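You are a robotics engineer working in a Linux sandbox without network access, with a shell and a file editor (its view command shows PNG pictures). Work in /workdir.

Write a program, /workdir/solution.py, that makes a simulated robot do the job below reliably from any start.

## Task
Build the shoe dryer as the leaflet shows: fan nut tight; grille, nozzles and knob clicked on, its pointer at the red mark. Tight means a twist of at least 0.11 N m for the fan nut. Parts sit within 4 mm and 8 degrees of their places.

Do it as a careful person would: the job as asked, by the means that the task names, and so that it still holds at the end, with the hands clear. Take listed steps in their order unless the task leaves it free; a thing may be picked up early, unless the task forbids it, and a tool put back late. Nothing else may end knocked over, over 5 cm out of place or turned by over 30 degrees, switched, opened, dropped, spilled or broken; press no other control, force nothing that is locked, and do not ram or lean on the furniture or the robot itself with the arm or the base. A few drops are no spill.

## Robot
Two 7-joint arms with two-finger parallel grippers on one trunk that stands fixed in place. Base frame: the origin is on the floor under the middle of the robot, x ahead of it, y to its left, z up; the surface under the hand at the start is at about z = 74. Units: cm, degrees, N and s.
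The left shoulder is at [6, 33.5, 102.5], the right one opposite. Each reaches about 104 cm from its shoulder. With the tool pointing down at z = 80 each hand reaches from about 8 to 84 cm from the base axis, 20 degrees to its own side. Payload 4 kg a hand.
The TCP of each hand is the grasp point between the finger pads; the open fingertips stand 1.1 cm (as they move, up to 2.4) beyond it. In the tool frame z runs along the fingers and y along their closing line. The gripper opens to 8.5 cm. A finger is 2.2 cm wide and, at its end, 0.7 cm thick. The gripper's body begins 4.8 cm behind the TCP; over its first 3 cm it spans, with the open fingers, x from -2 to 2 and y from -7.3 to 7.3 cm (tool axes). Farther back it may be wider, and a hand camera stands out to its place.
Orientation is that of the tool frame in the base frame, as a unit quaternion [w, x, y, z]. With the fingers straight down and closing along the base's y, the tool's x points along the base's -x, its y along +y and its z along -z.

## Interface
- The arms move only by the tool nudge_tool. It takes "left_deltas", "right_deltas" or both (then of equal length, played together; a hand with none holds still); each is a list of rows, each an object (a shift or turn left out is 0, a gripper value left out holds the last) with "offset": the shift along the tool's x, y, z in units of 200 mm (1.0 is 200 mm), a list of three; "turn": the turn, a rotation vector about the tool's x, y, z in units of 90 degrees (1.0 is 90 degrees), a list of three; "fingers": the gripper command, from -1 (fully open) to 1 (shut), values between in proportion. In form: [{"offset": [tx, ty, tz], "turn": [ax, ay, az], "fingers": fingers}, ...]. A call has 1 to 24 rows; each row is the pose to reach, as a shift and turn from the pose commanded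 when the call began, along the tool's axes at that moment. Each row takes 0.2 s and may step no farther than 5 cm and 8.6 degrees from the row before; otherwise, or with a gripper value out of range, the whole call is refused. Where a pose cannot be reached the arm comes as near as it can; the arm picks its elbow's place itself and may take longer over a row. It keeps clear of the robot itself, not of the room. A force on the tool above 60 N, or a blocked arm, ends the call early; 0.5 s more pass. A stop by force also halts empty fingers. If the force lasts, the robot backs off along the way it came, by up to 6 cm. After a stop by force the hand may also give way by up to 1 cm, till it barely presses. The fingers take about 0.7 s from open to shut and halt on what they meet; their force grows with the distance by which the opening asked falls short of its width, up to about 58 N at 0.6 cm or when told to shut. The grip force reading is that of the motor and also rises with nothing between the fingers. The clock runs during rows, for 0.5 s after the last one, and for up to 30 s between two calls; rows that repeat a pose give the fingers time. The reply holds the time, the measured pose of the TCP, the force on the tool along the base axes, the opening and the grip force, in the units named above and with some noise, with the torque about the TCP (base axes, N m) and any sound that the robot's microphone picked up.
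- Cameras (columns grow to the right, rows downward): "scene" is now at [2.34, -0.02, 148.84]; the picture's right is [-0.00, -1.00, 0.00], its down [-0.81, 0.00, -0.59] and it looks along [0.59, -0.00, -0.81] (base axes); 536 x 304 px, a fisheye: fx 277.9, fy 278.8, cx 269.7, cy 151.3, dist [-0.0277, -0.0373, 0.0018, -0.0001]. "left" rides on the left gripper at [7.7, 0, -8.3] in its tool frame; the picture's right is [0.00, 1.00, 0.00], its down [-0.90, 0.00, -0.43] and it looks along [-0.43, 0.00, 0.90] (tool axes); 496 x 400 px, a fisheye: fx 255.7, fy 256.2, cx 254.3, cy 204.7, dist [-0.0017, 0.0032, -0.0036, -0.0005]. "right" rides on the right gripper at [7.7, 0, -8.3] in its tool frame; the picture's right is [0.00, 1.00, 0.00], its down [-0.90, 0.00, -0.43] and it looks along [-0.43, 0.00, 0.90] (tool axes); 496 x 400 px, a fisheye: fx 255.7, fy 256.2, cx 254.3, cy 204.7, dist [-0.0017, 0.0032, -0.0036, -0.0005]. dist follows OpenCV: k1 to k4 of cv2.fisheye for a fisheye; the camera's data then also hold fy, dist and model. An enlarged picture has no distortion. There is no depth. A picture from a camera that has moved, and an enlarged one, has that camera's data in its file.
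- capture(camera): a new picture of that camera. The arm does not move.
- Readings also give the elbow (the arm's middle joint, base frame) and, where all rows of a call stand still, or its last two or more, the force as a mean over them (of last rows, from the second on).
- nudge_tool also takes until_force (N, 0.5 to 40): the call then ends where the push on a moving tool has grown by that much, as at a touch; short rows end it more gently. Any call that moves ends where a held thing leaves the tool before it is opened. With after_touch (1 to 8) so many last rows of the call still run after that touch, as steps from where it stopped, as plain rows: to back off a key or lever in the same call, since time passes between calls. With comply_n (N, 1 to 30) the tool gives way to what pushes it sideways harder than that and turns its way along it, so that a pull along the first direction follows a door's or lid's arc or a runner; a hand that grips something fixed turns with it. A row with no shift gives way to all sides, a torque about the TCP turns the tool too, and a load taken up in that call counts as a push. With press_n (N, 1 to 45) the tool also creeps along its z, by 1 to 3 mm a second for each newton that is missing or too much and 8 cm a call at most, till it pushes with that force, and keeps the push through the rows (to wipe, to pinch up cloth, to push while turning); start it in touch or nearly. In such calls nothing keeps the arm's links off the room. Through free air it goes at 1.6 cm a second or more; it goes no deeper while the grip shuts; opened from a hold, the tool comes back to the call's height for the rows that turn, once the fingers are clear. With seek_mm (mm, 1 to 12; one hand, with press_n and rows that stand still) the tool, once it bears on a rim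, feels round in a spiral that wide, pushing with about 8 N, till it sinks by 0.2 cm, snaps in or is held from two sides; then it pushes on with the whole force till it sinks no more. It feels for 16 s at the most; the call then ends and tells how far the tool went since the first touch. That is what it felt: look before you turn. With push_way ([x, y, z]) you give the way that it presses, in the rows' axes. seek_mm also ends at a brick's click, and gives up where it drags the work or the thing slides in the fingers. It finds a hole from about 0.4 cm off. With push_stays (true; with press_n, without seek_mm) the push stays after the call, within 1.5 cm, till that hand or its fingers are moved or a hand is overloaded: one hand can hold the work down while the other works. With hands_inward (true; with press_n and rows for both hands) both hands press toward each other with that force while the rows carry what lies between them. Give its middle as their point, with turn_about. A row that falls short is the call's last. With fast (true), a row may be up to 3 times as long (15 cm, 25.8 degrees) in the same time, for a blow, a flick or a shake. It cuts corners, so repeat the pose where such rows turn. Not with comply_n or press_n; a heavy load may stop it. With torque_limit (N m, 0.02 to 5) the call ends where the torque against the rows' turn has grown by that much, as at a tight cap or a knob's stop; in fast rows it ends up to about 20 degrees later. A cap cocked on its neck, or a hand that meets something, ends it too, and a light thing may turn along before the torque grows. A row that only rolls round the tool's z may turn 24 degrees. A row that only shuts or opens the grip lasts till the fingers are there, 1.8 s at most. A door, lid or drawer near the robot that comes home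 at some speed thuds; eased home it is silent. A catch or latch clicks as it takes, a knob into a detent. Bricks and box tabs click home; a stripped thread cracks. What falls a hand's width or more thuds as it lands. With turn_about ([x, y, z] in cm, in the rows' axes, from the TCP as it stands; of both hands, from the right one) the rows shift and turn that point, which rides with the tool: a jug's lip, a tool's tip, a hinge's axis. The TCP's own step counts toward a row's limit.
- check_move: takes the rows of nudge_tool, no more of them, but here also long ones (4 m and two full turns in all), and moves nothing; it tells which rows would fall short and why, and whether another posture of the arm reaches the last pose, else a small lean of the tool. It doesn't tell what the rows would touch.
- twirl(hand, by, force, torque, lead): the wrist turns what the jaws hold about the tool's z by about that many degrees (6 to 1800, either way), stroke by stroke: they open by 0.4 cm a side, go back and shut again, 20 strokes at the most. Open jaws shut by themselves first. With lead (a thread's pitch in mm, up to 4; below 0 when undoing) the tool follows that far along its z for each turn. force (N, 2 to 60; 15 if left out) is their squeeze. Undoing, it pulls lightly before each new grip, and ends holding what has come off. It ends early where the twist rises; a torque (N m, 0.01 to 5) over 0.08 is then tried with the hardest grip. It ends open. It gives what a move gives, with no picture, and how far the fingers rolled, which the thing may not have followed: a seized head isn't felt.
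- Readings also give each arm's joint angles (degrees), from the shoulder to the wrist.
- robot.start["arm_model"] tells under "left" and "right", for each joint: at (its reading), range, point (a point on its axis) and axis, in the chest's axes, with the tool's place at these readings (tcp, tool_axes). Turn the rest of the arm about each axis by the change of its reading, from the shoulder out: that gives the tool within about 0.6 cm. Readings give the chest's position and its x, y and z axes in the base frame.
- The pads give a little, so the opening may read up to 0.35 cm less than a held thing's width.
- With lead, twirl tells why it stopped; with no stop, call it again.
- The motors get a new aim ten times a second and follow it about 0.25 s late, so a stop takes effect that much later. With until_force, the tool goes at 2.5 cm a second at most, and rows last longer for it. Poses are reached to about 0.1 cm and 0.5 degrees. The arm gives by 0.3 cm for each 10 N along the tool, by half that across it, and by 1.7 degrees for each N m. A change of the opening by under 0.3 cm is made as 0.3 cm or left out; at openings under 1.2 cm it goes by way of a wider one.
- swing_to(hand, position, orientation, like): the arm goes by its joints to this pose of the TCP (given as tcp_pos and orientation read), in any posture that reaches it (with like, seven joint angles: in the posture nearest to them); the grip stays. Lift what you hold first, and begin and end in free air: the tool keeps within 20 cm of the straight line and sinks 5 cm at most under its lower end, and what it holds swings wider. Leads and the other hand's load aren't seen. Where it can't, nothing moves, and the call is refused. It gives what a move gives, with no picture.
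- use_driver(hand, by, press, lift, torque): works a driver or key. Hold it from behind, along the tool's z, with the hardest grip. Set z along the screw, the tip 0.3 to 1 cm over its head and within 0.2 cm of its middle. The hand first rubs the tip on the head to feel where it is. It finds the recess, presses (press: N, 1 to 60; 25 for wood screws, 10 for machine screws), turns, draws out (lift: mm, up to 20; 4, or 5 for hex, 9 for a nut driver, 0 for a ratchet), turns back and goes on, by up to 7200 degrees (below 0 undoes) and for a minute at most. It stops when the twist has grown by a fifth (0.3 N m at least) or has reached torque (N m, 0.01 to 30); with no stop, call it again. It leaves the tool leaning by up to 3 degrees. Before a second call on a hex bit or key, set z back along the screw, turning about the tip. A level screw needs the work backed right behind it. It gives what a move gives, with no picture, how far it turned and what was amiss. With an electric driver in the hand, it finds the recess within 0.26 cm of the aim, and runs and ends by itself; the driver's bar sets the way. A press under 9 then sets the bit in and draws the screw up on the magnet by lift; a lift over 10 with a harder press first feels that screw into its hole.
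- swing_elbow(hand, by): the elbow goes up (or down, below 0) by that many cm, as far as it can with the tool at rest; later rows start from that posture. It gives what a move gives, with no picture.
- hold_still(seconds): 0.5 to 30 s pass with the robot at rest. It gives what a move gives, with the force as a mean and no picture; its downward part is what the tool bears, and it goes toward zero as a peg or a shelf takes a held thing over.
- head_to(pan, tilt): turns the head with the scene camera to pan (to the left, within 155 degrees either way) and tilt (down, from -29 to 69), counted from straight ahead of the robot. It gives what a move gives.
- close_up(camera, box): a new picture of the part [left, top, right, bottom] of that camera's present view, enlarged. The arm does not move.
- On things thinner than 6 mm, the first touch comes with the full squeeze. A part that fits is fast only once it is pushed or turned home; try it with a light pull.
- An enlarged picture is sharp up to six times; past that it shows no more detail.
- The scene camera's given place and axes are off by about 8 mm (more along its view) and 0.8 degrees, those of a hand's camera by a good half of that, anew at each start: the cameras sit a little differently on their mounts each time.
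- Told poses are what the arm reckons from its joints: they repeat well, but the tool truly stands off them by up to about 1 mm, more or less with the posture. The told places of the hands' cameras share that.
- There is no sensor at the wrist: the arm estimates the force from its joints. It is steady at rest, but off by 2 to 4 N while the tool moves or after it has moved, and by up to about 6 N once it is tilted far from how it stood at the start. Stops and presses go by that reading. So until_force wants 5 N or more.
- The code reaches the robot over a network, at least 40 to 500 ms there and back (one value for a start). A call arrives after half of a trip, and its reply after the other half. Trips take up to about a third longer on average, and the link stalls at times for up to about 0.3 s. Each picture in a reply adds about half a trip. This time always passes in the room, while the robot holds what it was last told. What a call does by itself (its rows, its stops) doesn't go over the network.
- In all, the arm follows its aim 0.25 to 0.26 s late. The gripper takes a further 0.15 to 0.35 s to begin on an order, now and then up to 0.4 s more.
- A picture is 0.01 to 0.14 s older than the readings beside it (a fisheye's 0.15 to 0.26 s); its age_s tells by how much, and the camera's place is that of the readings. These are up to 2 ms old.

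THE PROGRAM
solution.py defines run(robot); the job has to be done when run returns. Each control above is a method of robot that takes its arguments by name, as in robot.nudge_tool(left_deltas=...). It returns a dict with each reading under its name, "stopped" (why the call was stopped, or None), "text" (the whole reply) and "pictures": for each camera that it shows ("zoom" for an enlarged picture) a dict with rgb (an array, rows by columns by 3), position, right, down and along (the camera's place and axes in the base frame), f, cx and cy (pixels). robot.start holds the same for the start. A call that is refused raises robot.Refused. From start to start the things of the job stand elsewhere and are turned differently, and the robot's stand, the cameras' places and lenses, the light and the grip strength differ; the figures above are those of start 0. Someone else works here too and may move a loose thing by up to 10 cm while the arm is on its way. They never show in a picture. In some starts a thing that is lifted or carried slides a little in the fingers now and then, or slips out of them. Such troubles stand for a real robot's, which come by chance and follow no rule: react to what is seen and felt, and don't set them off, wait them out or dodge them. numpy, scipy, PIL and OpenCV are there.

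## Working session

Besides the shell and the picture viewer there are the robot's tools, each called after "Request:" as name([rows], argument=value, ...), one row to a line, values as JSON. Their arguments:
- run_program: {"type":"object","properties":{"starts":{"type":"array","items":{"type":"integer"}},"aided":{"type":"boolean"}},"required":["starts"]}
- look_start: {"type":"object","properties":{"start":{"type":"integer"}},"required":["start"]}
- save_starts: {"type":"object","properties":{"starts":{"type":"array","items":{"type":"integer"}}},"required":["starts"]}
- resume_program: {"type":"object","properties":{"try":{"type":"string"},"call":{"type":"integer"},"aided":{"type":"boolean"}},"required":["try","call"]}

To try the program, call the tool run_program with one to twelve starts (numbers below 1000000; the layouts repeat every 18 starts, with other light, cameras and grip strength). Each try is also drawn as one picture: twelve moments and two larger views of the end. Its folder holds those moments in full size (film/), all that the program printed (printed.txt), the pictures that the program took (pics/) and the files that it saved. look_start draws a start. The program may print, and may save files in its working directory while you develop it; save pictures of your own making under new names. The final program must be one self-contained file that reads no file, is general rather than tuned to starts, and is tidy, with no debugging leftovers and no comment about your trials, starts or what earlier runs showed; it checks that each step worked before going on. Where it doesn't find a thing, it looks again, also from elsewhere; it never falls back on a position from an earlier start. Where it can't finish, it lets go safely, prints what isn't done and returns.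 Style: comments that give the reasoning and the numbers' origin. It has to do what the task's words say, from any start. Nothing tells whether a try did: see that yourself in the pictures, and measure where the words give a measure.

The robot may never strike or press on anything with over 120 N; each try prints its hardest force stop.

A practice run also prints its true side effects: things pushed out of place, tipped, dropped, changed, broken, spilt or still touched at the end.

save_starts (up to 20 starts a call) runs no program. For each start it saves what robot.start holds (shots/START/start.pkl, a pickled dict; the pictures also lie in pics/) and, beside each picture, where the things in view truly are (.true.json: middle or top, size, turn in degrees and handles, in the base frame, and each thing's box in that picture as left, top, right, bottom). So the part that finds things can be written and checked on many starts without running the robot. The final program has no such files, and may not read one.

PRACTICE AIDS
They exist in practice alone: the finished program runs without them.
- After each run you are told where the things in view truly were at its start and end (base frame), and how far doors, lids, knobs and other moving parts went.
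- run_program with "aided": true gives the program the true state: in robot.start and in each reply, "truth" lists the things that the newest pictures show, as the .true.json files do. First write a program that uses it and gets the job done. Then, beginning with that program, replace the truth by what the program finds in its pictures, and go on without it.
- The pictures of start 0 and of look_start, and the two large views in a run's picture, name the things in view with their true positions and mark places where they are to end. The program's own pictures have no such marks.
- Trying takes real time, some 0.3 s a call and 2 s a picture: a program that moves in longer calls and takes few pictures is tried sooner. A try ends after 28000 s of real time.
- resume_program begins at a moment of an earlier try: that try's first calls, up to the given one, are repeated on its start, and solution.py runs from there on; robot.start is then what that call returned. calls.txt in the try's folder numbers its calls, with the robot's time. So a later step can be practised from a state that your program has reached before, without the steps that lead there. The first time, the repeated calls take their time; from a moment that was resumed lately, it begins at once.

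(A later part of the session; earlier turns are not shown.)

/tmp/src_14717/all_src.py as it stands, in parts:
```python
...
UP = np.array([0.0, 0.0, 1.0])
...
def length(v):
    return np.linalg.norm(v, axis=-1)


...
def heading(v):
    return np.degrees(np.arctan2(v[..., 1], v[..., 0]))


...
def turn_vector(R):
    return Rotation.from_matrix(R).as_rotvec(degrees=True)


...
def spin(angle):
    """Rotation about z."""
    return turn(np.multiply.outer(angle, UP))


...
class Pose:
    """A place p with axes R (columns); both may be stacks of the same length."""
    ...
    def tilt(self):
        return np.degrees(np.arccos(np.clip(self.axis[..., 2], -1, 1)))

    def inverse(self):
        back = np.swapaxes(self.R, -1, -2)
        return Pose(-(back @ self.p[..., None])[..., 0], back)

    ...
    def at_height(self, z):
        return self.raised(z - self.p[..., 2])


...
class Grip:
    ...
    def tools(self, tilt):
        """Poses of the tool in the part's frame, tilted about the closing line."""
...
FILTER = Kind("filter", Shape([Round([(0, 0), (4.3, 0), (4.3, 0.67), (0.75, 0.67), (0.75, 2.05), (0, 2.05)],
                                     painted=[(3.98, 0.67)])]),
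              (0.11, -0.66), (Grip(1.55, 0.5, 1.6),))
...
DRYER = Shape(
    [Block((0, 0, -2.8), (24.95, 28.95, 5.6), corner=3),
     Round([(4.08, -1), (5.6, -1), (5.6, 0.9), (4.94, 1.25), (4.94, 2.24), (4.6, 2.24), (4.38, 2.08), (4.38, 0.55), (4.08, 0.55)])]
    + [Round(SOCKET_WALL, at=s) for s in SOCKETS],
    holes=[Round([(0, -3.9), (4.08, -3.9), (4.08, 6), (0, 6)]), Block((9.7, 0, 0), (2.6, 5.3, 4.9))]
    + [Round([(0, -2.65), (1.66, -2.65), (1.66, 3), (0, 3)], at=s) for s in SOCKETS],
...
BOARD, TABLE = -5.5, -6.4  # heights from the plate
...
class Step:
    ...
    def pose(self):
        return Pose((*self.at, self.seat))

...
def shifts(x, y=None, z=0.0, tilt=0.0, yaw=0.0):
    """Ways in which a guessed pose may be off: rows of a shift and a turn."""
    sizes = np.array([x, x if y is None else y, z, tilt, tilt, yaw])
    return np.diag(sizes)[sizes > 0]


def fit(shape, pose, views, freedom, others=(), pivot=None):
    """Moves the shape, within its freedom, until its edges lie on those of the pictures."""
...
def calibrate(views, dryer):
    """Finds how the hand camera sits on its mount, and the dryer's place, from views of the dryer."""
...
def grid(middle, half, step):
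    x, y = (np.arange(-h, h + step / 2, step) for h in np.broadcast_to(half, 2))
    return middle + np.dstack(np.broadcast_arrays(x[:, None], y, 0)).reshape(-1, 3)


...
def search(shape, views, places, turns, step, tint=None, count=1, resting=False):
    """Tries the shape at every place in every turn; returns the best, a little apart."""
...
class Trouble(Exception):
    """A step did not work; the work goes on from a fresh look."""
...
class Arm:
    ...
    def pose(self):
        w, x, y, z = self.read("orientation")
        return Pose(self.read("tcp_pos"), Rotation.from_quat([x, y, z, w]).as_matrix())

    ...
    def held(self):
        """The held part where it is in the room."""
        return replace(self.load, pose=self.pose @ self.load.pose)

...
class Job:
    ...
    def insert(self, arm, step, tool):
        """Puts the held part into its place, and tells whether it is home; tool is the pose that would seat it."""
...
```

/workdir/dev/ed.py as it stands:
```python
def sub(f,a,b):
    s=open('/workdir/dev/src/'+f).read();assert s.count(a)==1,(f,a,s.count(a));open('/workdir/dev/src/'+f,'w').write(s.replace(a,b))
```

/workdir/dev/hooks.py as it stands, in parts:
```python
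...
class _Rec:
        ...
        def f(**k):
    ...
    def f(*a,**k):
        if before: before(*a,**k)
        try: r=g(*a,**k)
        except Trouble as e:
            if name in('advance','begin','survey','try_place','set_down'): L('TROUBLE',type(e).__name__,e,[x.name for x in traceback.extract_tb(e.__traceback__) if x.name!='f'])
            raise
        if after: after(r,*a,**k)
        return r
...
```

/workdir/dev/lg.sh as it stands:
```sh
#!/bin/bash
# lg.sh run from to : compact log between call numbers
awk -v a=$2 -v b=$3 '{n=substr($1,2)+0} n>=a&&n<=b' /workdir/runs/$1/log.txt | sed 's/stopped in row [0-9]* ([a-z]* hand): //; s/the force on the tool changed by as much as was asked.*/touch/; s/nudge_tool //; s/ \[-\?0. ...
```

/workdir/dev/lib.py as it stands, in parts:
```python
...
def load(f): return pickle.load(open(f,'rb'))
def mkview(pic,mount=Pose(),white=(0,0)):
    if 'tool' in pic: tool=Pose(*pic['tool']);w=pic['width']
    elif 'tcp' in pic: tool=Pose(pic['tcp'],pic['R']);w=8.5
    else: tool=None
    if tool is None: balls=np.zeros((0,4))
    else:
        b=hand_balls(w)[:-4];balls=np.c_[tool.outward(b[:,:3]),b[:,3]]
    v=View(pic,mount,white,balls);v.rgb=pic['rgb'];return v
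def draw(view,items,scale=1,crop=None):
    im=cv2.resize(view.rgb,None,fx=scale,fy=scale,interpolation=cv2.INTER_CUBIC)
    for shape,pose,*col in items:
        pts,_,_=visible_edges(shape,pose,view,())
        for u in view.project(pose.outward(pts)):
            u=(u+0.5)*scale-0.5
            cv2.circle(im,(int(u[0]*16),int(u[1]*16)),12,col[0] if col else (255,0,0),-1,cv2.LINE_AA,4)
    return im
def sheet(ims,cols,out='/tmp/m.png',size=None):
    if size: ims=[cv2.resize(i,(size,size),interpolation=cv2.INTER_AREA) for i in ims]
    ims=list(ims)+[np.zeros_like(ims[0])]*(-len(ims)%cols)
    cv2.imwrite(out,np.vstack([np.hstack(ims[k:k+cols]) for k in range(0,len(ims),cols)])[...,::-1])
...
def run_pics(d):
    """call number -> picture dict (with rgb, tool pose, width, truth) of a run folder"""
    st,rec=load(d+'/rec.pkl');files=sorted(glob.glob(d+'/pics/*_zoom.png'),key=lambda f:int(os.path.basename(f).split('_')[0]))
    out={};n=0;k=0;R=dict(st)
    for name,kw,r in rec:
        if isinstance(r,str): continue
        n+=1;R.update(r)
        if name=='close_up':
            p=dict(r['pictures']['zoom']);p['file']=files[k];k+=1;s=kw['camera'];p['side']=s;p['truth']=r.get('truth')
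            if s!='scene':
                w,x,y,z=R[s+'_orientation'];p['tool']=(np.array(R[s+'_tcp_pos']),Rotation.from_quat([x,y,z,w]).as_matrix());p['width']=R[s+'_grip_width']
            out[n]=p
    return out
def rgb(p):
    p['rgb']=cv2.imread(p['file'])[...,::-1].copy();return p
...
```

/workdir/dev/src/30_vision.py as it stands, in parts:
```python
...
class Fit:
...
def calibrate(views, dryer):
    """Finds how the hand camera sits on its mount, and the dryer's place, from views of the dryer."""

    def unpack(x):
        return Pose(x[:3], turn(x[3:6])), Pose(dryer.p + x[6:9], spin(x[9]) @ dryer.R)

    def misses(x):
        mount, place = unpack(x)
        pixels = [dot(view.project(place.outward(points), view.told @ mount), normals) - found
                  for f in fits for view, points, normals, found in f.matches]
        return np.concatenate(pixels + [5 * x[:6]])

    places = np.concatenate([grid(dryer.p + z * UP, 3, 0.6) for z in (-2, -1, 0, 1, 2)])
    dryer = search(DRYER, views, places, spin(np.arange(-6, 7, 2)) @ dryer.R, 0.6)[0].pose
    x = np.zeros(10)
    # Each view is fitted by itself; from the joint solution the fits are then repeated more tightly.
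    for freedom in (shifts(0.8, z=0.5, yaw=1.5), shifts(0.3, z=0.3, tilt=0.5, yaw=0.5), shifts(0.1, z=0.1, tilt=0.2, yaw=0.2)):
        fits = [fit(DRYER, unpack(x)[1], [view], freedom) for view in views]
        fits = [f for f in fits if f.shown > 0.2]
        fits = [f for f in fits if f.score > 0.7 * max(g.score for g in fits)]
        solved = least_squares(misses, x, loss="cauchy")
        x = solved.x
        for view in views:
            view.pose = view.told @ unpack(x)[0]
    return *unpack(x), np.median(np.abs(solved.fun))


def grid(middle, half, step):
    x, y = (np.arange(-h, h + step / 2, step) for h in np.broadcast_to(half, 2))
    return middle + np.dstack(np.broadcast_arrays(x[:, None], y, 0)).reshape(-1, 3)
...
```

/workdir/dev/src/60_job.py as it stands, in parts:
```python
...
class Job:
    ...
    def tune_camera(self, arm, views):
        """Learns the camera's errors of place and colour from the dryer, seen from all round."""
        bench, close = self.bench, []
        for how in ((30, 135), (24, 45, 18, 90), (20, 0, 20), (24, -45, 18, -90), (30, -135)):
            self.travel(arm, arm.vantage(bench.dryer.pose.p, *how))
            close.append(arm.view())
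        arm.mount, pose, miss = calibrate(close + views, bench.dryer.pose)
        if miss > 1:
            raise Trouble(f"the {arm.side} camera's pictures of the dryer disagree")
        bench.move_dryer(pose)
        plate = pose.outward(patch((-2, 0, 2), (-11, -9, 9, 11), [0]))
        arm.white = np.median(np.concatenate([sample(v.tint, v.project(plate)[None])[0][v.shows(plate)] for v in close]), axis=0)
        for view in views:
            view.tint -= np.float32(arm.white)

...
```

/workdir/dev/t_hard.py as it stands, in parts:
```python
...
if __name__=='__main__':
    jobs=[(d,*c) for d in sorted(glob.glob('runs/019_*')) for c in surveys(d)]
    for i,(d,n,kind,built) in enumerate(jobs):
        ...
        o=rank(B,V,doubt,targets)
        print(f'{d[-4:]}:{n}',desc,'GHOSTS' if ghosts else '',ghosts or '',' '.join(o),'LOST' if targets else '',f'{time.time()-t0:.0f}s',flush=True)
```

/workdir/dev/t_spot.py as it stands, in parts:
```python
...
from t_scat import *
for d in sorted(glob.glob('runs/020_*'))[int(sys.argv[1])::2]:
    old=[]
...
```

View /tmp/m.png

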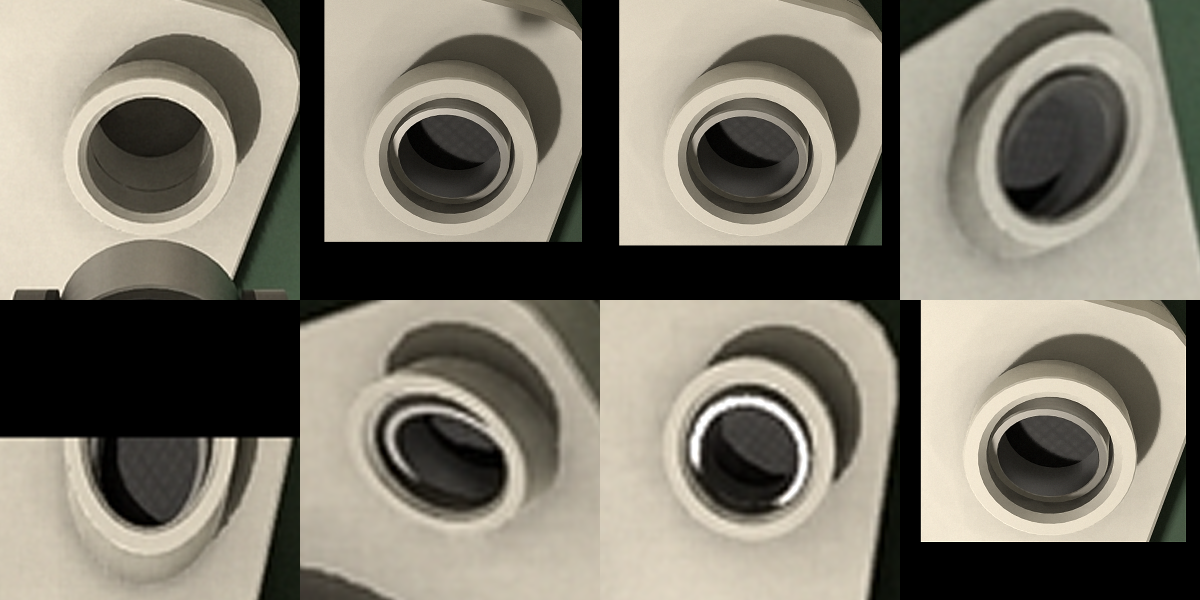

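```bash
cd /workdir; echo 1018; dev/lg.sh 021_start1018 255 262 170|grep -v identify; echo 1019; dev/lg.sh 021_start1019 45 62 170; dev/lg.sh 021_start1019 148 160 170|grep -v identify; echo 1022; dev/lg.sh 021_start1022 40 52 200; echo 1016; head -12 runs/021_start1016/log.txt | cut -c1-220; dev/lg.sh 021_start1016 160 215 170
```

```text
1018
[255 675s]   inspect proud 0.03
[255 675s] == step 10 long pipe
[255 675s]  plan left tilt 28 merit -0.5 from [67.6, 37.1, 75.0] ptilt 0 to [62.6, -17.7, 79.5]
[258 680s]   fit pick long pipe score 0.79 shown 1.00 n 269 moved [0.07, -0.08, -0.01] err[0.01, -0.06, 0.07] truetilt 0
[258 680s]   fit pick long pipe score 0.61 shown 1.00 n 212 moved [0.0, 0.0, 0.0] err[0.01, -0.06, 0.07] truetilt 0
[261 688s]   gripped 3.17
[262 689s]     {} z 92.34 F [-0.5, -2.0, -1.4] the held thing left the tool; 
[262 689s] TROUBLE Trouble a part slipped out of the fingers ['advance', 'install', 'carry', 'move', 'follow', 'nudge']
1019
[51 132s]   fit identify orange nozzle score 0.73 shown 1.00 n 555 moved [-0.08, 0.07, 0.21] [1.1, -0.1, -0.1] 
[51 132s]   fit identify orange nozzle score 0.73 shown 1.00 n 555 moved [-0.25, 0.1, 0.4] [7.9, -0.1, 3.1] 
[51 132s]   fit identify orange nozzle score 0.73 shown 1.00 n 555 moved [0.11, 0.08, 0.01] [1.1, 0.0, -3.6] 
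[51 132s]   fit identify orange nozzle score 0.18 shown 1.00 n 676 moved [-0.27, 0.48, 0.11] [0.1, 0.1, -4.5] 
[51 132s]   fit identify orange nozzle score 0.17 shown 1.00 n 838 moved [-0.3, 0.44, -0.17] [1.5, -0.7, -5.1] 
[51 132s]   fit identify orange nozzle score 0.18 shown 1.00 n 676 moved [-0.35, 0.44, 0.01] [0.3, 0.0, -4.8] 
[51 132s]  examined [55.1, 36.8, 77.5] score 0.73 tilt 91 
[51 132s] survey: missing [] dryer [59.12, -6.97, 80.47] 0.05 odd [('orange nozzle', [55.1, 36.8, 77.5], 91, '')]
[51 132s] == step 0 fan wheel
[51 132s]  plan right tilt 0 merit -0.6 from [57.3, -29.3, 75.0] ptilt 0 to [59.1, -7.0, 76.9]
[55 145s]   fit pick fan wheel score 0.87 shown 1.00 n 778 moved [-0.0, -0.03, 0.04] err[0.12, -0.09, 0.12] truetilt 0
[55 145s]   fit pick fan wheel score 0.39 shown 1.00 n 428 moved [0.03, -0.0, 0.0] err[0.15, -0.1, 0.12] truetilt 0
[58 152s]   gripped 2.04
[60 155s]     {} z 87.72 F [-0.6, 1.4, -0.1] the held thing left the tool; 
[60 155s] TROUBLE Trouble a part slipped out of the fingers ['advance', 'install', 'carry', 'travel', 'go', 'follow', 'nudge']
[148 483s]   leaned gap -0.03 click False lastF [-2.9, -3.0, 15.4]
[148 483s]   inserted gap -0.03 xy [0.01, 0.02] home True
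[151 487s]   inspect proud 0.10
[151 487s] == step 3 grille
[151 487s]  plan right tilt 0 merit 2.3 from [66.7, -41.8, 75.0] ptilt 0 to [59.2, -7.0, 81.9]
[154 492s]   fit pick grille score 0.85 shown 1.00 n 1863 moved [-0.09, -0.06, 0.06] err[0.05, -0.1, 0.14] truetilt 0
[154 492s]   fit pick grille score 0.25 shown 0.95 n 624 moved [0.45, -0.62, -0.0] err[0.5, -0.72, 0.14] truetilt 0
[157 499s]   gripped 2.16
[159 502s]     {} z 88.53 F [1.5, 0.2, -2.9] heard: thud / the held thing left the tool; 
[159 502s] TROUBLE Trouble a part slipped out of the fingers ['advance', 'install', 'carry', 'travel', 'go', 'follow', 'nudge']
1022
[45 92s]   fit refined dryer score 0.70 shown 0.57 n 2721 moved [-0.06, -0.01, 0.0] [48.97, -1.98, 80.35]
[45 92s] survey: missing [] dryer [48.97, -1.98, 80.35] 0.03 odd []
[45 92s] == step 0 fan wheel
[45 92s]  plan right tilt 0 merit -0.6 from [56.5, -25.4, 74.8] ptilt 0 to [49.0, -2.0, 76.7]
[48 127s]   fit pick fan wheel score 0.87 shown 1.00 n 753 moved [-0.0, -0.05, 0.06] err[0.03, 0.0, 0.01] truetilt 0
[48 127s]   fit pick fan wheel score 0.35 shown 1.00 n 416 moved [0.12, 0.07, -0.01] err[0.15, 0.07, 0.0] truetilt 0
[50 133s]     {'until_force': 9} z 79.99 F [-2.0, -0.5, 3.0] touch
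[51 134s] TROUBLE Trouble the fingers met something beside the fan wheel ['advance', 'install', 'pick']
1016
[1 2s]  swing left [-15.6, 31.2, -53.2, 81.1, 25.0, 79.9, 142.2]
[3 11s]  swing right [-29.5, 22.0, -72.5, 85.3, 21.2, 87.9, 137.5]
[44 96s]   fit refined dryer score 0.35 shown 0.63 n 2816 moved [0.02, -0.01, 0.0] [0.0, 0.0, -0.1] [53.28, -6.95, 76.3]
[44 96s]   fit refined dryer score 0.35 shown 0.63 n 2816 moved [0.02, -0.01, 0.0] [0.0, 0.0, -0.1] [53.28, -6.95, 76.3]
[44 96s] TROUBLE Trouble the dryer is not to be seen ['begin', 'find_dryer']
[46 115s]  swing left [-14.9, 12.4, 17.5, 91.8, -3.8, 76.3, 12.9]
[48 118s]  swing right [49.5, 41.2, 41.9, 58.7, -26.1, 88.4, -120.7]
[89 200s]   fit refined dryer score 0.69 shown 0.58 n 2762 moved [-0.02, 0.01, 0.0] [0.0, 0.0, -0.2] [54.03, -7.05, 80.4]
[89 200s]  examine orange nozzle [57.4, 36.6, 77.3] tilt 90
[96 245s]   fit identify orange nozzle score 0.80 shown 1.00 n 538 moved [-0.08, 0.01, 0.2] [-0.4, -0.2, 0.0] 
[96 245s]   fit identify orange nozzle score 0.80 shown 1.00 n 538 moved [-0.2, -0.01, 0.38] [-7.2, -0.3, -2.2] 
[96 245s]   fit identify orange nozzle score 0.79 shown 1.00 n 547 moved [0.16, 0.01, -0.0] [-0.5, -0.1, 4.5] 
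[160 546s]     {'until_force': 9} z 84.84 F [2.4, -1.1, 1.2] touch
[164 550s]   leaned gap -0.18 click False lastF [-1.8, -3.5, 15.4]
[164 550s]   inserted gap -0.18 xy [-0.22, 0.08] home True
[167 554s]   fit identify filter score 0.51 shown 0.75 n 507 moved [0.18, 0.11, -0.0] err[0.21, -0.07, -0.33] truetilt 17
[167 554s]   fit identify filter score 0.50 shown 0.78 n 536 moved [0.12, 0.05, -0.18] err[0.15, -0.13, 0.19] truetilt 17
[167 554s]   fit identify filter score 0.52 shown 0.93 n 677 moved [-0.04, 0.03, 0.13] err[-0.02, -0.15, 1.2] truetilt 17
[167 554s]   inspect proud 1.53
[170 560s]     {'until_force': 9} z 85.94 F [1.4, -0.5, 0.9] touch
[182 574s]   leaned gap 0.35 click False lastF [-13.0, -8.5, 51.4]
[183 576s]   pressed proud 0.35
[184 576s]   fit identify filter score 0.46 shown 0.87 n 598 moved [-0.01, 0.04, 0.3] err[-0.08, -0.14, 0.08] truetilt 15
[184 576s]   fit identify filter score 0.61 shown 0.89 n 629 moved [0.05, 0.05, 0.39] err[-0.02, -0.13, 0.86] truetilt 15
[184 576s]   fit identify filter score 0.62 shown 0.86 n 613 moved [0.05, 0.05, -0.31] err[-0.02, -0.13, 0.87] truetilt 15
[184 576s]   inspect proud 1.09
[184 576s] TROUBLE Trouble the filter is not home ['advance', 'install']
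[205 611s]   fit refined dryer score 0.66 shown 0.56 n 2685 moved [-0.03, 0.08, 0.0] [0.0, 0.0, -0.2] [54.1, -7.1, 80.4]
[205 611s]  try_place
[207 622s]   fit identify filter score 0.46 shown 0.69 n 475 moved [0.09, 0.01, -0.37] err[-0.0, -0.09, -0.6] truetilt 15
[207 622s]   fit identify filter score 0.58 shown 0.84 n 614 moved [0.08, -0.01, 0.36] err[-0.02, -0.11, 0.83] truetilt 15
[207 622s]   fit identify filter score 0.59 shown 0.84 n 616 moved [0.08, -0.01, -0.34] err[-0.02, -0.11, 0.83] truetilt 15
[207 622s]   inspect proud 1.06
[210 628s]     {'until_force': 9} z 85.8 F [0.9, -0.5, 2.8] touch
[211 631s]   pressed proud 0.29
[212 631s]   fit identify filter score 0.50 shown 0.73 n 512 moved [0.1, -0.02, 0.38] err[0.0, -0.12, 0.25] truetilt 13
[212 631s]   fit identify filter score 0.66 shown 0.82 n 590 moved [0.13, 0.01, 0.43] err[0.03, -0.1, 1.01] truetilt 13
[212 631s]   fit identify filter score 0.67 shown 0.81 n 590 moved [0.13, 0.01, -0.26] err[0.03, -0.09, 1.01] truetilt 13
[212 631s]   inspect proud 1.14
```

```bash
cd /workdir; dev/lg.sh 021_start1016 140 166 190 | grep -v identify; python3 - <<'EOF'
import sys;sys.path.insert(0,'dev')
from lib import *
d='runs/021_start1016';P=run_pics(d)
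print([(n,P[n]['side']) for n in P if n<92])
for n in P:
    if 145<n<215: print(n,[(t['centre'],t['tilt']) for t in P[n]['truth'] if t['name']=='dust filter'])
ims=[rgb(dict(P[n]))['rgb'] for n in list(P)[:11]]+[rgb(dict(P[n]))['rgb'] for n in P if 150<n<190][:4]
sheet(ims,5,size=300)
EOF
```

```text
[140 508s]     twirl {'hand': 'right', 'by': 1800, 'force': 30, 'torque': 0.15, 'lead': 1.25} z 82.63 F [1.9, -0.6, -1.8] fingers rolled: 245.0 / stopped: the twist at the wrist rose to the 
[143 512s]   inspect proud 0.01
[146 518s]     {'until_force': 9} z 83.4 F [2.8, -0.4, 0.3] touch
[147 520s]   pressed proud 0.04
[148 520s]   inspect proud 0.06
[148 520s] == step 2 filter
[148 520s]  plan right tilt 0 merit 0.7 from [35.1, -42.8, 74.9] ptilt 0 to [54.1, -7.1, 81.0]
[151 526s]   fit pick filter score 0.87 shown 0.98 n 721 moved [-0.35, -0.09, -0.05] err[-0.03, -0.16, -0.03] truetilt 0
[151 526s]   fit pick filter score 0.37 shown 0.93 n 365 moved [0.19, -0.17, -0.0] err[0.16, -0.33, -0.03] truetilt 0
[154 533s]   gripped 1.59
[158 540s]   fit see_load filter score 0.56 shown 0.84 n 391 moved [-0.2, -0.12, -0.41] [-1.6, 2.8, -0.0] err[-0.11, -0.06, -0.46] truetilt 0
[158 540s]   fit aim dryer score 0.60 shown 0.38 n 366 moved [0.02, -0.06, 0.0] [0.0, 0.0, -0.1] [54.13, -7.18, 80.4]
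[160 546s]     {'until_force': 9} z 84.84 F [2.4, -1.1, 1.2] touch
[164 550s]   leaned gap -0.18 click False lastF [-1.8, -3.5, 15.4]
[164 550s]   inserted gap -0.18 xy [-0.22, 0.08] home True
[(6, 'scene'), (7, 'scene'), (9, 'left'), (11, 'left'), (13, 'left'), (15, 'left'), (17, 'left'), (19, 'left'), (21, 'left'), (23, 'left'), (25, 'left'), (28, 'right'), (30, 'right'), (32, 'right'), (34, 'right'), (36, 'right'), (38, 'right'), (40, 'right'), (42, 'right'), (44, 'right'), (51, 'scene'), (52, 'scene'), (54, 'left'), (56, 'left'), (58, 'left'), (60, 'left'), (62, 'left'), (64, 'left'), (66, 'left'), (68, 'left'), (70, 'left'), (73, 'right'), (75, 'right'), (77, 'right'), (79, 'right'), (81, 'right'), (83, 'right'), (85, 'right'), (87, 'right'), (89, 'right')]
148 [([34.8, -42.7, 75.9], 0)]
151 [([34.8, -42.7, 75.9], 0)]
158 [([54.1, -7.2, 89.0], 0)]
167 [([54.1, -7.0, 82.4], 17)]
184 [([54.2, -7.0, 82.3], 15)]
189 [([54.2, -7.0, 82.3], 15)]
191 [([54.2, -7.0, 82.3], 15)]
193 [([54.2, -7.0, 82.3], 15)]
195 [([54.2, -7.0, 82.3], 15)]
199 [([54.2, -7.0, 82.3], 15)]
201 [([54.2, -7.0, 82.3], 15)]
203 [([54.2, -7.0, 82.3], 15)]
205 [([54.2, -7.0, 82.3], 15)]
207 [([54.2, -7.0, 82.3], 15)]
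212 [([54.2, -7.0, 82.2], 13)]
214 [([54.2, -7.0, 82.2], 13)]
```

View /tmp/m.png

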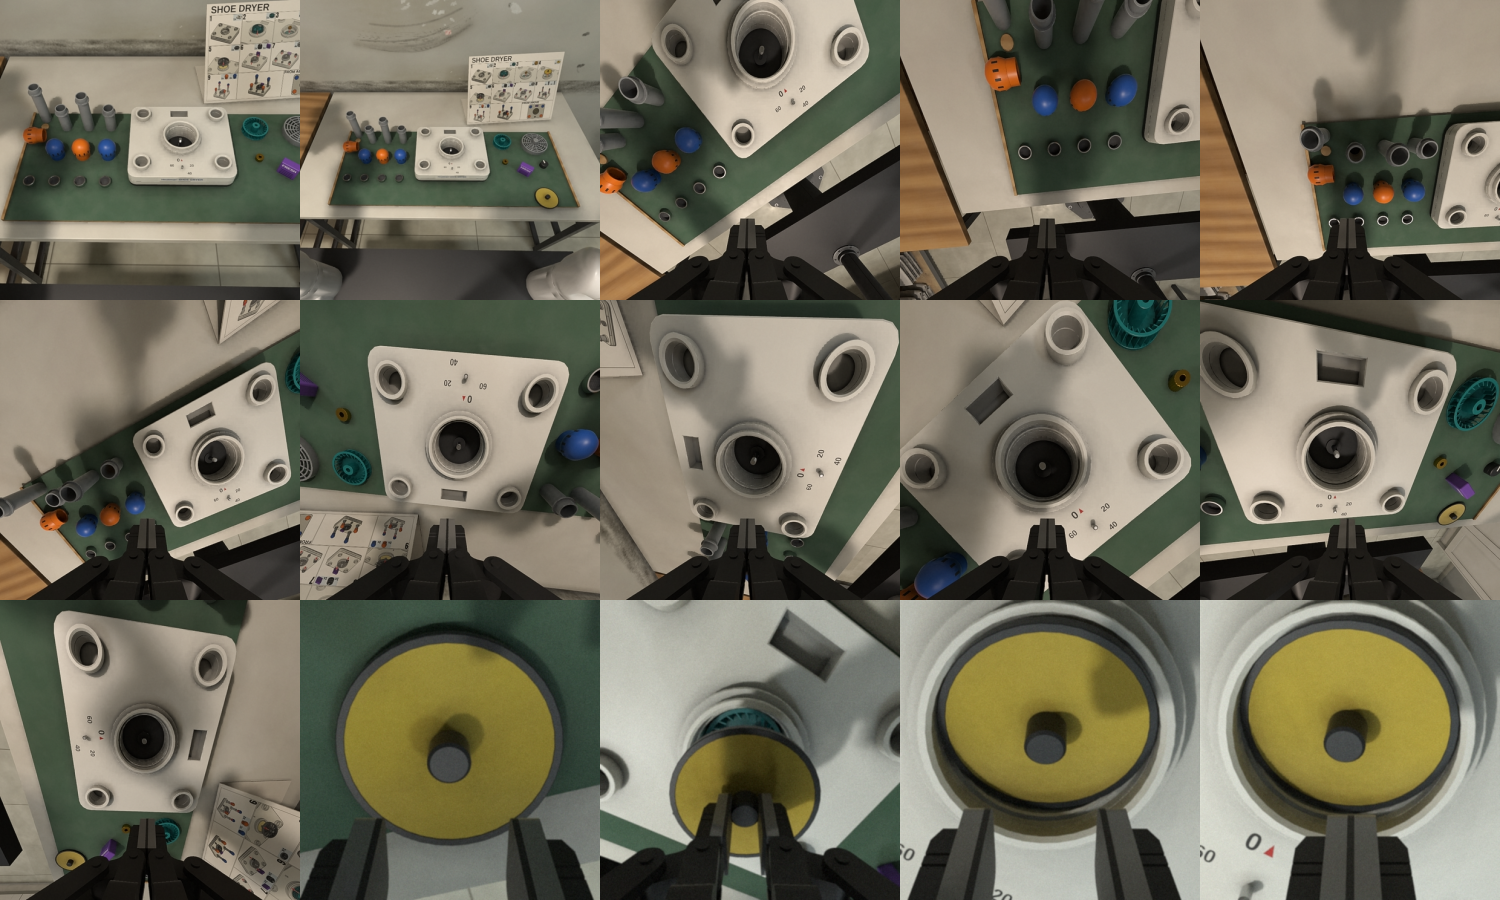

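```bash
cd /workdir; cat > /tmp/t.py <<'EOF'
import sys;sys.path.insert(0,'dev')
from lib import *
d='runs/021_start1016';P=run_pics(d)
for a,b in((6,7),(51,52)):
    near_=mkview(rgb(dict(P[a])))
    rough = search(DRYER, [near_], grid(np.array([55, 0, 74 - TABLE]), (20, 28), 0.8), spin(np.arange(0, 180, 4)), 0.8)[0]
    poses = [rough.pose @ Pose(R=spin(angle)) for angle in (0, 180)]
    fs=[fit(DRYER, pose, [near_], shifts(0.6, z=0.6, tilt=1, yaw=3)) for pose in poses]
    print(rough.pose.p,rough.score,[(f.pose.p.round(2),round(heading(f.pose.R[:,0]),1),round(f.score,2)) for f in fs])
    found=max(fs,key=lambda f:f.score)
    dryer = Pose(found.pose.p, spin(heading(found.pose.R[:, 0]))).at_height(74 - TABLE)
    for s in('left','right'):
        V=[mkview(rgb(dict(p))) for n,p in P.items() if p['side']==s and a<n<a+42][:9]
        m,dryer,miss=calibrate(V[4:]+V[:4],dryer);print(s,m.p.round(2),turn_vector(m.R).round(2),dryer.p.round(2),round(heading(dryer.R[:,0]),1),miss)
EOF
OMP_NUM_THREADS=1 python3 /tmp/t.py; grep -h "see_load filter" runs/01[789]_*/log.txt runs/02*/log.txt | sed 's/.*score/score/; s/, /,/g' | cut -c1-110 | sort | head -14;  grep -h "see_load filter" runs/01[789]_*/log.txt runs/02*/log.txt | wc -l
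```

```text
[54.2 -8.8 80.4] 0.5799026447482146 [(array([54.78, -8.67, 80.14]), np.float64(-0.7), np.float64(0.78)), (array([54.78, -8.68, 80.14]), np.float64(179.3), np.float64(0.74))]
left [ 0.11  0.28 -0.25] [-0.29  0.37 -0.22] [54.02 -7.07 80.35] -0.1 0.26010568056284455
right [-0.81 -0.04  3.79] [ 0.02  1.   -0.43] [53.26 -6.94 76.3 ] 0.9 0.5010819245059679
[54.2 -8.8 80.4] 0.5814707748354138 [(array([54.77, -8.68, 80.14]), np.float64(-0.7), np.float64(0.78)), (array([54.78, -8.68, 80.15]), np.float64(179.3), np.float64(0.74))]
left [ 0.12  0.27 -0.22] [-0.28  0.39 -0.28] [54.03 -7.06 80.33] -0.1 0.25628208680215003
right [ -0.98  13.96 -25.9 ] [ 0.23  1.49 -0.24] [ 53.43  -6.93 108.63] 1.1 0.6367606745489951
score 0.56 shown 0.84 n 391 moved [-0.2,-0.12,-0.41] [-1.6,2.8,-0.0] err[-0.11,-0.06,-0.46] truetilt 0
score 0.81 shown 0.86 n 390 moved [-0.06,-0.04,0.06] [0.1,0.2,0.0] err[0.04,-0.05,0.02] truetilt 1
score 0.82 shown 0.87 n 412 moved [0.03,0.04,-0.08] [0.0,0.0,0.0] err[0.01,0.07,0.01] truetilt 0
score 0.82 shown 0.87 n 442 moved [-0.01,0.02,0.05] [0.3,-0.5,0.0] err[-0.03,-0.01,0.11] truetilt 1
score 0.83 shown 0.83 n 398 moved [0.05,-0.08,0.08] [-0.0,0.0,-0.0] err[0.02,-0.12,0.05] truetilt 0
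score 0.83 shown 0.85 n 358 moved [-0.01,0.01,0.06] [-0.1,-0.1,-0.0] err[-0.02,-0.02,0.1] truetilt 0
score 0.83 shown 0.85 n 367 moved [0.02,-0.04,-0.14] [0.1,0.1,0.0] err[0.07,-0.07,0.03] truetilt 1
score 0.83 shown 0.85 n 403 moved [0.0,0.04,-0.07] [0.1,0.2,-0.0] err[-0.01,0.05,0.11] truetilt 0
score 0.83 shown 0.87 n 457 moved [0.04,-0.01,-0.05] [0.1,-0.2,-0.0] err[0.02,-0.15,0.02] truetilt 0
score 0.84 shown 0.86 n 366 moved [-0.02,0.07,0.01] [0.4,-0.4,0.0] err[-0.13,0.04,0.06] truetilt 0
score 0.84 shown 0.86 n 367 moved [0.02,-0.01,-0.04] [0.2,-0.3,0.0] err[0.02,-0.0,-0.06] truetilt 0
score 0.84 shown 0.86 n 403 moved [0.03,0.08,-0.02] [-0.1,0.1,-0.0] err[0.05,0.1,0.06] truetilt 0
score 0.84 shown 0.86 n 420 moved [0.01,-0.06,-0.01] [0.1,-0.2,-0.0] err[0.01,-0.1,0.17] truetilt 1
score 0.84 shown 0.86 n 441 moved [-0.07,-0.06,0.0] [-0.1,0.1,0.0] err[0.03,-0.11,0.09] truetilt 1
33
```

```bash
cd /workdir; cat > /tmp/t.py <<'EOF'
import sys;sys.path.insert(0,'dev')
from lib import *
d='runs/021_start1016';P=run_pics(d)
f0=all_src.fit
def f1(*a,**k):
    f=f0(*a,**k);print(f'   {f.score:.2f}/{f.shown:.2f}',(f.pose.p-a[1].p).round(2),round(float(heading(f.pose.R[:,0])),1));return f
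all_src.fit=f1
s0=all_src.search
def s1(*a,**k):
    f=s0(*a,**k);print('search',f[0].pose.p,heading(f[0].pose.R[:,0]),f[0].score);return f
all_src.search=s1
l0=all_src.least_squares
def l1(*a,**k):
    r=l0(*a,**k);print('LS',r.x.round(2),len(r.fun),r.nfev);return r
all_src.least_squares=l1
dryer=Pose([54.02,-7.07,80.35],spin(-.1))
V=[mkview(rgb(dict(p))) for n,p in P.items() if p['side']=='right' and 6<n<48][:9]
m,dryer,miss=calibrate(V[4:]+V[:4],dryer)
sheet([draw(v,[(DRYER,dryer)]) for v in V[4:]+V[:4]],5,size=300)
EOF
OMP_NUM_THREADS=1 python3 /tmp/t.py
```

```text
search [54.62 -7.07 79.35] -0.1 0.5577159020822454
   0.39/1.00 [-0.75 -0.11  0.17] 0.4
   0.35/0.98 [0.32 0.52 0.1 ] -0.0
   0.28/0.96 [-0.34 -0.3  -0.08] -0.2
   0.35/0.99 [0.12 0.02 0.49] 0.4
   0.36/1.00 [-0.43 -0.7  -0.01] 0.4
   0.45/0.72 [0.34 0.23 0.04] 0.1
   0.76/0.17 [ 0.27 -0.05  0.29] 0.3
   0.59/0.51 [ 0.48 -0.19  0.46] 0.3
   0.62/1.00 [0.57 0.17 0.91] 0.2
LS [-0.78 -0.08  4.57  0.49  0.96 -0.54 -1.43  0.18 -3.95  1.15] 937 14
   0.20/1.00 [-0.15 -0.22  0.01] 0.8
   0.38/0.99 [ 0.08 -0.01 -0.34] 0.3
   0.23/0.95 [ 0.37  0.24 -0.05] 0.6
   0.29/1.00 [ 0.47 -0.36 -0.43] 1.0
   0.19/1.00 [-0.11 -0.18  0.02] 1.2
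   0.45/0.72 [0.05 0.02 0.13] 1.0
   0.77/0.17 [-0.27  0.35  0.23] 1.0
   0.59/0.51 [-0.04  0.04 -0.08] 1.0
   0.62/1.00 [ 0.16 -0.17  0.45] 1.1
LS [-0.73 -0.04  3.85  0.06  0.96 -0.37 -1.32  0.06 -3.1   0.88] 943 8
   0.19/1.00 [ 0.   -0.04 -0.06] 0.8
   0.35/0.98 [-0.07  0.11  0.02] 0.6
   0.20/0.96 [ 0.08  0.15 -0.09] 0.8
   0.23/1.00 [ 0.01 -0.24 -0.22] 0.8
   0.22/1.00 [0.09 0.02 0.  ] 0.9
   0.44/0.71 [ 0.01  0.   -0.05] 0.8
   0.59/0.17 [-0.17  0.18  0.14] 0.6
   0.59/0.50 [-0.01  0.01 -0.02] 0.8
   0.56/1.00 [ 0.05 -0.04  0.11] 0.8
LS [-0.73 -0.05  3.75 -0.    0.96 -0.37 -1.31  0.06 -2.99  0.86] 931 6
```

```bash
cd /workdir; cat > /tmp/e1.py <<'EOF'
import sys;sys.path.insert(0,'dev')
from ed import sub
sub('30_vision.py','''    places = np.concatenate([grid(dryer.p + z * UP, 3, 0.6) for z in (-2, -1, 0, 1, 2)])
    dryer = search(DRYER, views, places, spin(np.arange(-6, 7, 2)) @ dryer.R, 0.6)[0].pose
    x = np.zeros(10)
    # Each view is fitted by itself; from the joint solution the fits are then repeated more tightly.
    for freedom in (shifts(0.8, z=0.5, yaw=1.5), shifts(0.3, z=0.3, tilt=0.5, yaw=0.5), shifts(0.1, z=0.1, tilt=0.2, yaw=0.2)):
        fits = [fit(DRYER, unpack(x)[1], [view], freedom) for view in views]
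        fits = [f for f in fits if f.shown > 0.2]
        fits = [f for f in fits if f.score > 0.7 * max(g.score for g in fits)]
        solved = least_squares(misses, x, loss="cauchy")
        x = solved.x
        for view in views:
            view.pose = view.told @ unpack(x)[0]
    return *unpack(x), np.median(np.abs(solved.fun))
''','''    # Each view is fitted by itself; from the joint solution the fits are then repeated more tightly.
    places = np.concatenate([grid(dryer.p + z * UP, 3.5, 0.5) for z in np.arange(-2.8, 3, 0.7)])
    poses = [search(DRYER, [view], places, spin(np.arange(-4, 5, 2)) @ dryer.R, 0.5)[0].pose for view in views]
    x = np.zeros(10)
    for size in (0.5, 0.3, 0.1):
        every = [fit(DRYER, pose, [view], shifts(size, z=size, tilt=2 * size, yaw=2 * size)) for pose, view in zip(poses, views)]
        fits = [f for f in every if f.shown > 0.2 and f.score > 0.45]
        x = least_squares(misses, x, loss="cauchy").x
        mount, place = unpack(x)
        poses = [place] * len(views)
        for view in views:
            view.pose = view.told @ mount
    return mount, place, len(fits)
''')
sub('60_job.py','''        arm.mount, pose, miss = calibrate(close + views, bench.dryer.pose)
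        if miss > 1:
            raise Trouble(f"the {arm.side} camera's pictures of the dryer disagree")
''','''        mount, pose, agreeing = calibrate(close + views, bench.dryer.pose)
        if agreeing < 5 or length(mount.p) > 3:
            raise Trouble(f"the {arm.side} camera's pictures of the dryer disagree")
        arm.mount = mount
''')
EOF
python3 /tmp/e1.py
cat > dev/t_cal2.py <<'EOF'
import sys;sys.path.insert(0,'dev')
from lib import *
D=[d for d in sorted(glob.glob('runs/021_*')+glob.glob('runs/020_*')+glob.glob('runs/019_*')+glob.glob('runs/017_*'),reverse=True) if os.path.exists(d+'/rec.pkl')]
S=[]
f0=all_src.fit
def f1(*a,**k):
    f=f0(*a,**k);S.append(f);return f
for d in D[int(sys.argv[1])::2]:
    P=run_pics(d);a=min(P);t0=time.time()
    near_=mkview(rgb(dict(P[a])))
    rough = search(DRYER, [near_], grid(np.array([55, 0, 74 - TABLE]), (20, 28), 0.8), spin(np.arange(0, 180, 4)), 0.8)[0]
    fs=[fit(DRYER, rough.pose @ Pose(R=spin(angle)), [near_], shifts(0.6, z=0.6, tilt=1, yaw=3)) for angle in (0,180)]
    found=max(fs,key=lambda f:f.score);dryer = Pose(found.pose.p, spin(heading(found.pose.R[:, 0]))).at_height(74 - TABLE)
    out=f'{d[5:]} sc {fs[0].score-fs[1].score:+.2f} {float(heading(dryer.R[:,0])):.0f}'
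    all_src.fit=f1
    for s in('left','right'):
        V=[mkview(rgb(dict(p))) for n,p in P.items() if p['side']==s][:9]
        m,dryer,n=calibrate(V[4:]+V[:4],dryer);sc=[f.score for f in S[-9:-4]];sc0=[f.score for f in S[-27:-22]]
        out+=f' | {m.p.round(1).tolist()} {length(turn_vector(m.R)):.1f} {dryer.p.round(2).tolist()} n{n} {min(sc0):.2f} {min(sc):.2f}'
    all_src.fit=f0
    print(out.replace(', ',','),f'{time.time()-t0:.0f}s',flush=True)
EOF
export OMP_NUM_THREADS=1; (timeout 560 python3 dev/t_cal2.py 0 > /tmp/a.txt 2>&1 & timeout 560 python3 dev/t_cal2.py 1 > /tmp/b.txt 2>&1; wait); cat /tmp/a.txt /tmp/b.txt | sed 's/start//'
```

```text
021_1023 sc +0.03 0 | [-0.6,0.1,-0.5] 0.4 [49.03,-2.02,80.42] n8 0.76 0.75 | [-0.1,-0.0,0.1] 1.1 [48.93,-2.0,80.36] n8 0.73 0.73 20s
021_1021 sc +0.03 -0 | [-0.3,0.1,-0.0] 0.5 [49.02,3.04,80.42] n8 0.74 0.73 | [-0.6,-0.1,-1.6] 0.6 [49.01,3.04,80.45] n8 0.68 0.69 19s
021_1019 sc +0.02 1 | [-0.2,-0.2,0.5] 0.6 [59.11,-6.95,80.37] n8 0.76 0.76 | [0.2,-0.2,-0.0] 0.3 [59.11,-7.01,80.47] n8 0.70 0.70 17s
021_1017 sc +0.03 -0 | [0.5,0.6,-0.3] 0.2 [54.0,-12.06,80.42] n8 0.69 0.70 | [-0.1,-0.3,0.6] 0.4 [53.99,-12.02,80.4] n8 0.73 0.72 18s
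021_1015 sc +0.03 1 | [0.3,0.1,0.5] 0.1 [53.97,-11.96,80.38] n8 0.73 0.74 | [0.3,0.6,0.4] 0.5 [53.97,-11.93,80.45] n8 0.76 0.77 20s
020_1013 sc +0.03 -0 | [-0.1,0.5,-0.8] 0.3 [48.92,3.08,80.39] n8 0.74 0.74 | [-0.3,0.5,-1.0] 0.4 [48.92,3.02,80.38] n8 0.73 0.73 16s
021_1022 sc +0.03 -0 | [0.4,0.3,-0.2] 0.9 [48.93,-1.97,80.37] n8 0.75 0.75 | [-0.0,-0.5,-0.6] 0.4 [49.03,-1.96,80.35] n8 0.69 0.69 21s
021_1020 sc +0.03 0 | [0.3,0.8,0.7] 0.4 [48.95,-2.06,80.36] n8 0.73 0.75 | [0.4,-0.2,-0.3] 0.6 [49.0,-1.99,80.4] n8 0.71 0.71 19s
021_1018 sc +0.03 -0 | [-0.1,0.4,-0.1] 0.7 [54.01,-6.99,80.43] n8 0.75 0.75 | [0.3,-0.2,0.6] 0.2 [54.01,-7.13,80.48] n8 0.73 0.72 17s
021_1016 sc +0.03 -1 | [0.1,0.3,-0.3] 0.5 [54.02,-7.07,80.35] n8 0.71 0.71 | [0.2,0.7,0.2] 0.8 [54.06,-7.07,80.46] n8 0.69 0.70 19s
020_1014 sc +0.03 0 | [-0.4,0.5,0.1] 0.4 [48.95,-1.95,80.32] n8 0.69 0.69 | [0.2,0.3,-0.3] 0.2 [49.03,-2.04,80.44] n8 0.75 0.75 18s
020_1012 sc +0.03 0 | [-0.3,0.2,0.5] 0.2 [58.99,-1.97,80.39] n8 0.73 0.73 | [-0.5,-0.2,1.0] 0.4 [58.96,-2.11,80.38] n8 0.74 0.74 17s
020_1010 sc +0.03 -0 | [-0.2,0.2,-0.6] 0.5 [49.06,3.0,80.4] n8 0.75 0.75 | [0.2,0.2,0.2] 0.7 [48.9,2.99,80.42] n8 0.75 0.74 24s
019_1008 sc +0.03 0 | [-0.1,0.0,-0.1] 0.7 [58.95,-6.93,80.33] n8 0.71 0.70 | [0.3,0.5,-0.4] 0.5 [58.96,-6.92,80.28] n8 0.72 0.73 21sbash: 14850 Killed                     timeout 560 python3 dev/t_cal2.py 1 > /tmp/b.txt 2>&1
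```

```bash
cd /workdir; rm -f runs/021_start1016/cal.pkl; cat > /tmp/t.py <<'EOF'
import sys;sys.path.insert(0,'dev')
from lib import *
d='runs/021_start1016';P=run_pics(d)
Q={n:p for n,p in P.items() if n>50}
b=Pose([54.03,-7.05,80.4]);V=[mkview(rgb(dict(p))) for p in [p for p in Q.values() if p['side']=='right'][:9]]
m,pose,n=calibrate(V[4:]+V[:4],b);print(m.p,turn_vector(m.R),pose.p)
v=mkview(rgb(dict(P[158])),m);tool=Pose(*P[158]['tool'])
g=FILTER.grips[0];held=tool@g.tools(0)[0].inverse();print(held.p,held.tilt,P[158]['width'])
freedom = shifts(0.12, 0.03, 0.7) @ np.kron(np.eye(2), tool.R.T)
freedom = np.r_[freedom, [np.r_[0, 0, 0, 6 * tool.R[:, 1]]]]
f=fit(FILTER.shape,held,[v],freedom,pivot=g.height*UP);print(f.score,f.pose.p-held.p,f.pose.tilt)
for dx in(-.3,-.2,-.1,0,.1,.2,.3):
  for dy in (-.2,0,.2):
    h=Pose(held.p+tool.R@[dx,dy,0],held.R);f=fit(FILTER.shape,h,[v],freedom,pivot=g.height*UP);print(dx,dy,round(f.score,2),((f.pose.p-held.p)@tool.R).round(2),f.pose.tilt.round(1),end=' | ')
  print()
for n in (151,153,154):
    st,rec=load(d+'/rec.pkl');r=[x for x in rec if not isinstance(x[2],str)][n-1][2];print(n,r['right_tcp_pos'],r['right_orientation'])
EOF
OMP_NUM_THREADS=1 python3 /tmp/t.py; grep -n "fit pick\|survey" runs/021_start1016/log.txt | cut -c1-170
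```

```text
[0.20538311 0.7026403  0.29969143] [-0.55332353 -0.31657697 -0.20250215] [54.05511076 -7.06057158 80.39752224]
[54.08208617 -7.19833764 88.00796967] 0.36241986125210446 1.59
0.5688517493598295 [-0.14273204 -0.09167059 -0.49179754] 3.154504783787046
-0.3 -0.2 0.46 [-0.43 -0.16  0.94] 6.5 | -0.3 0 0.57 [-0.18  0.    0.5 ] 3.0 | -0.3 0.2 0.85 [0.04 0.17 0.06] 0.5 | 
-0.2 -0.2 0.38 [-0.06 -0.16  0.02] 3.0 | -0.2 0 0.57 [-0.18  0.    0.5 ] 3.1 | -0.2 0.2 0.85 [0.04 0.17 0.06] 0.5 | 
-0.1 -0.2 0.38 [ 0.01 -0.17  0.04] 1.1 | -0.1 0 0.57 [-0.17  0.    0.5 ] 3.1 | -0.1 0.2 0.85 [0.05 0.17 0.06] 0.5 | 
0 -0.2 0.38 [ 0.02 -0.18  0.04] 1.0 | 0 0 0.57 [-0.17  0.01  0.49] 3.2 | 0 0.2 0.85 [0.05 0.17 0.06] 0.5 | 
0.1 -0.2 0.39 [ 0.1  -0.17  0.05] 0.9 | 0.1 0 0.56 [-0.16  0.01  0.49] 3.2 | 0.1 0.2 0.85 [0.05 0.17 0.05] 0.5 | 
0.2 -0.2 0.39 [ 0.12 -0.17  0.04] 1.1 | 0.2 0 0.53 [ 0.3   0.   -0.41] 3.4 | 0.2 0.2 0.85 [0.05 0.17 0.05] 0.5 | 
0.3 -0.2 0.39 [ 0.14 -0.17  0.04] 1.4 | 0.3 0 0.53 [ 0.31  0.   -0.41] 3.4 | 0.3 0.2 0.85 [0.05 0.17 0.05] 0.5 | 
17:[96 245s] survey: missing [] dryer [54.03, -7.05, 80.4] 0.02 odd [('orange nozzle', [57.3, 36.6, 77.5], 90, '')]
20:[100 258s]   fit pick fan wheel score 0.88 shown 1.00 n 776 moved [-0.08, -0.11, 0.05] [0.0, 0.0, 0.0] err[0.01, -0.15, 0.05] truetilt 0
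21:[100 258s]   fit pick fan wheel score 0.38 shown 1.00 n 426 moved [0.01, 0.01, 0.0] [0.0, 0.0, 0.0] err[0.02, -0.14, 0.05] truetilt 0
38:[119 292s]   fit pick fan nut score 0.84 shown 1.00 n 257 moved [-0.07, -0.03, -0.01] [0.0, 0.0, 0.0] err[0.06, -0.13, 0.04] truetilt 0
39:[119 292s]   fit pick fan nut score 0.65 shown 1.00 n 269 moved [-0.0, 0.0, -0.01] [0.0, 0.0, 0.0] err[0.05, -0.13, 0.03] truetilt 0
50:[134 326s]   fit pick fan nut score 0.88 shown 1.00 n 257 moved [0.09, -0.06, 0.0] [0.0, 0.0, 0.0] err[0.02, -0.17, 0.08] truetilt 0
51:[134 326s]   fit pick fan nut score 0.66 shown 1.00 n 267 moved [-0.0, -0.0, 0.0] [0.0, 0.0, 0.0] err[0.02, -0.17, 0.08] truetilt 0
66:[151 526s]   fit pick filter score 0.87 shown 0.98 n 721 moved [-0.35, -0.09, -0.05] [0.0, 0.0, 0.0] err[-0.03, -0.16, -0.03] truetilt 0
67:[151 526s]   fit pick filter score 0.37 shown 0.93 n 365 moved [0.19, -0.17, -0.0] [0.0, 0.0, 0.0] err[0.16, -0.33, -0.03] truetilt 0
134:    known = known or self.attempt(self.survey, step)
142:  File "solution.py", line 1446, in surveyTraceback (most recent call last):
  File "/tmp/t.py", line 17, in <module>
    st,rec=load(d+'/rec.pkl');r=[x for x in rec if not isinstance(x[2],str)][n-1][2];print(n,r['right_tcp_pos'],r['right_orientation'])
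                                                                                             ~^^^^^^^^^^^^^^^^^
KeyError: 'right_tcp_pos'
```

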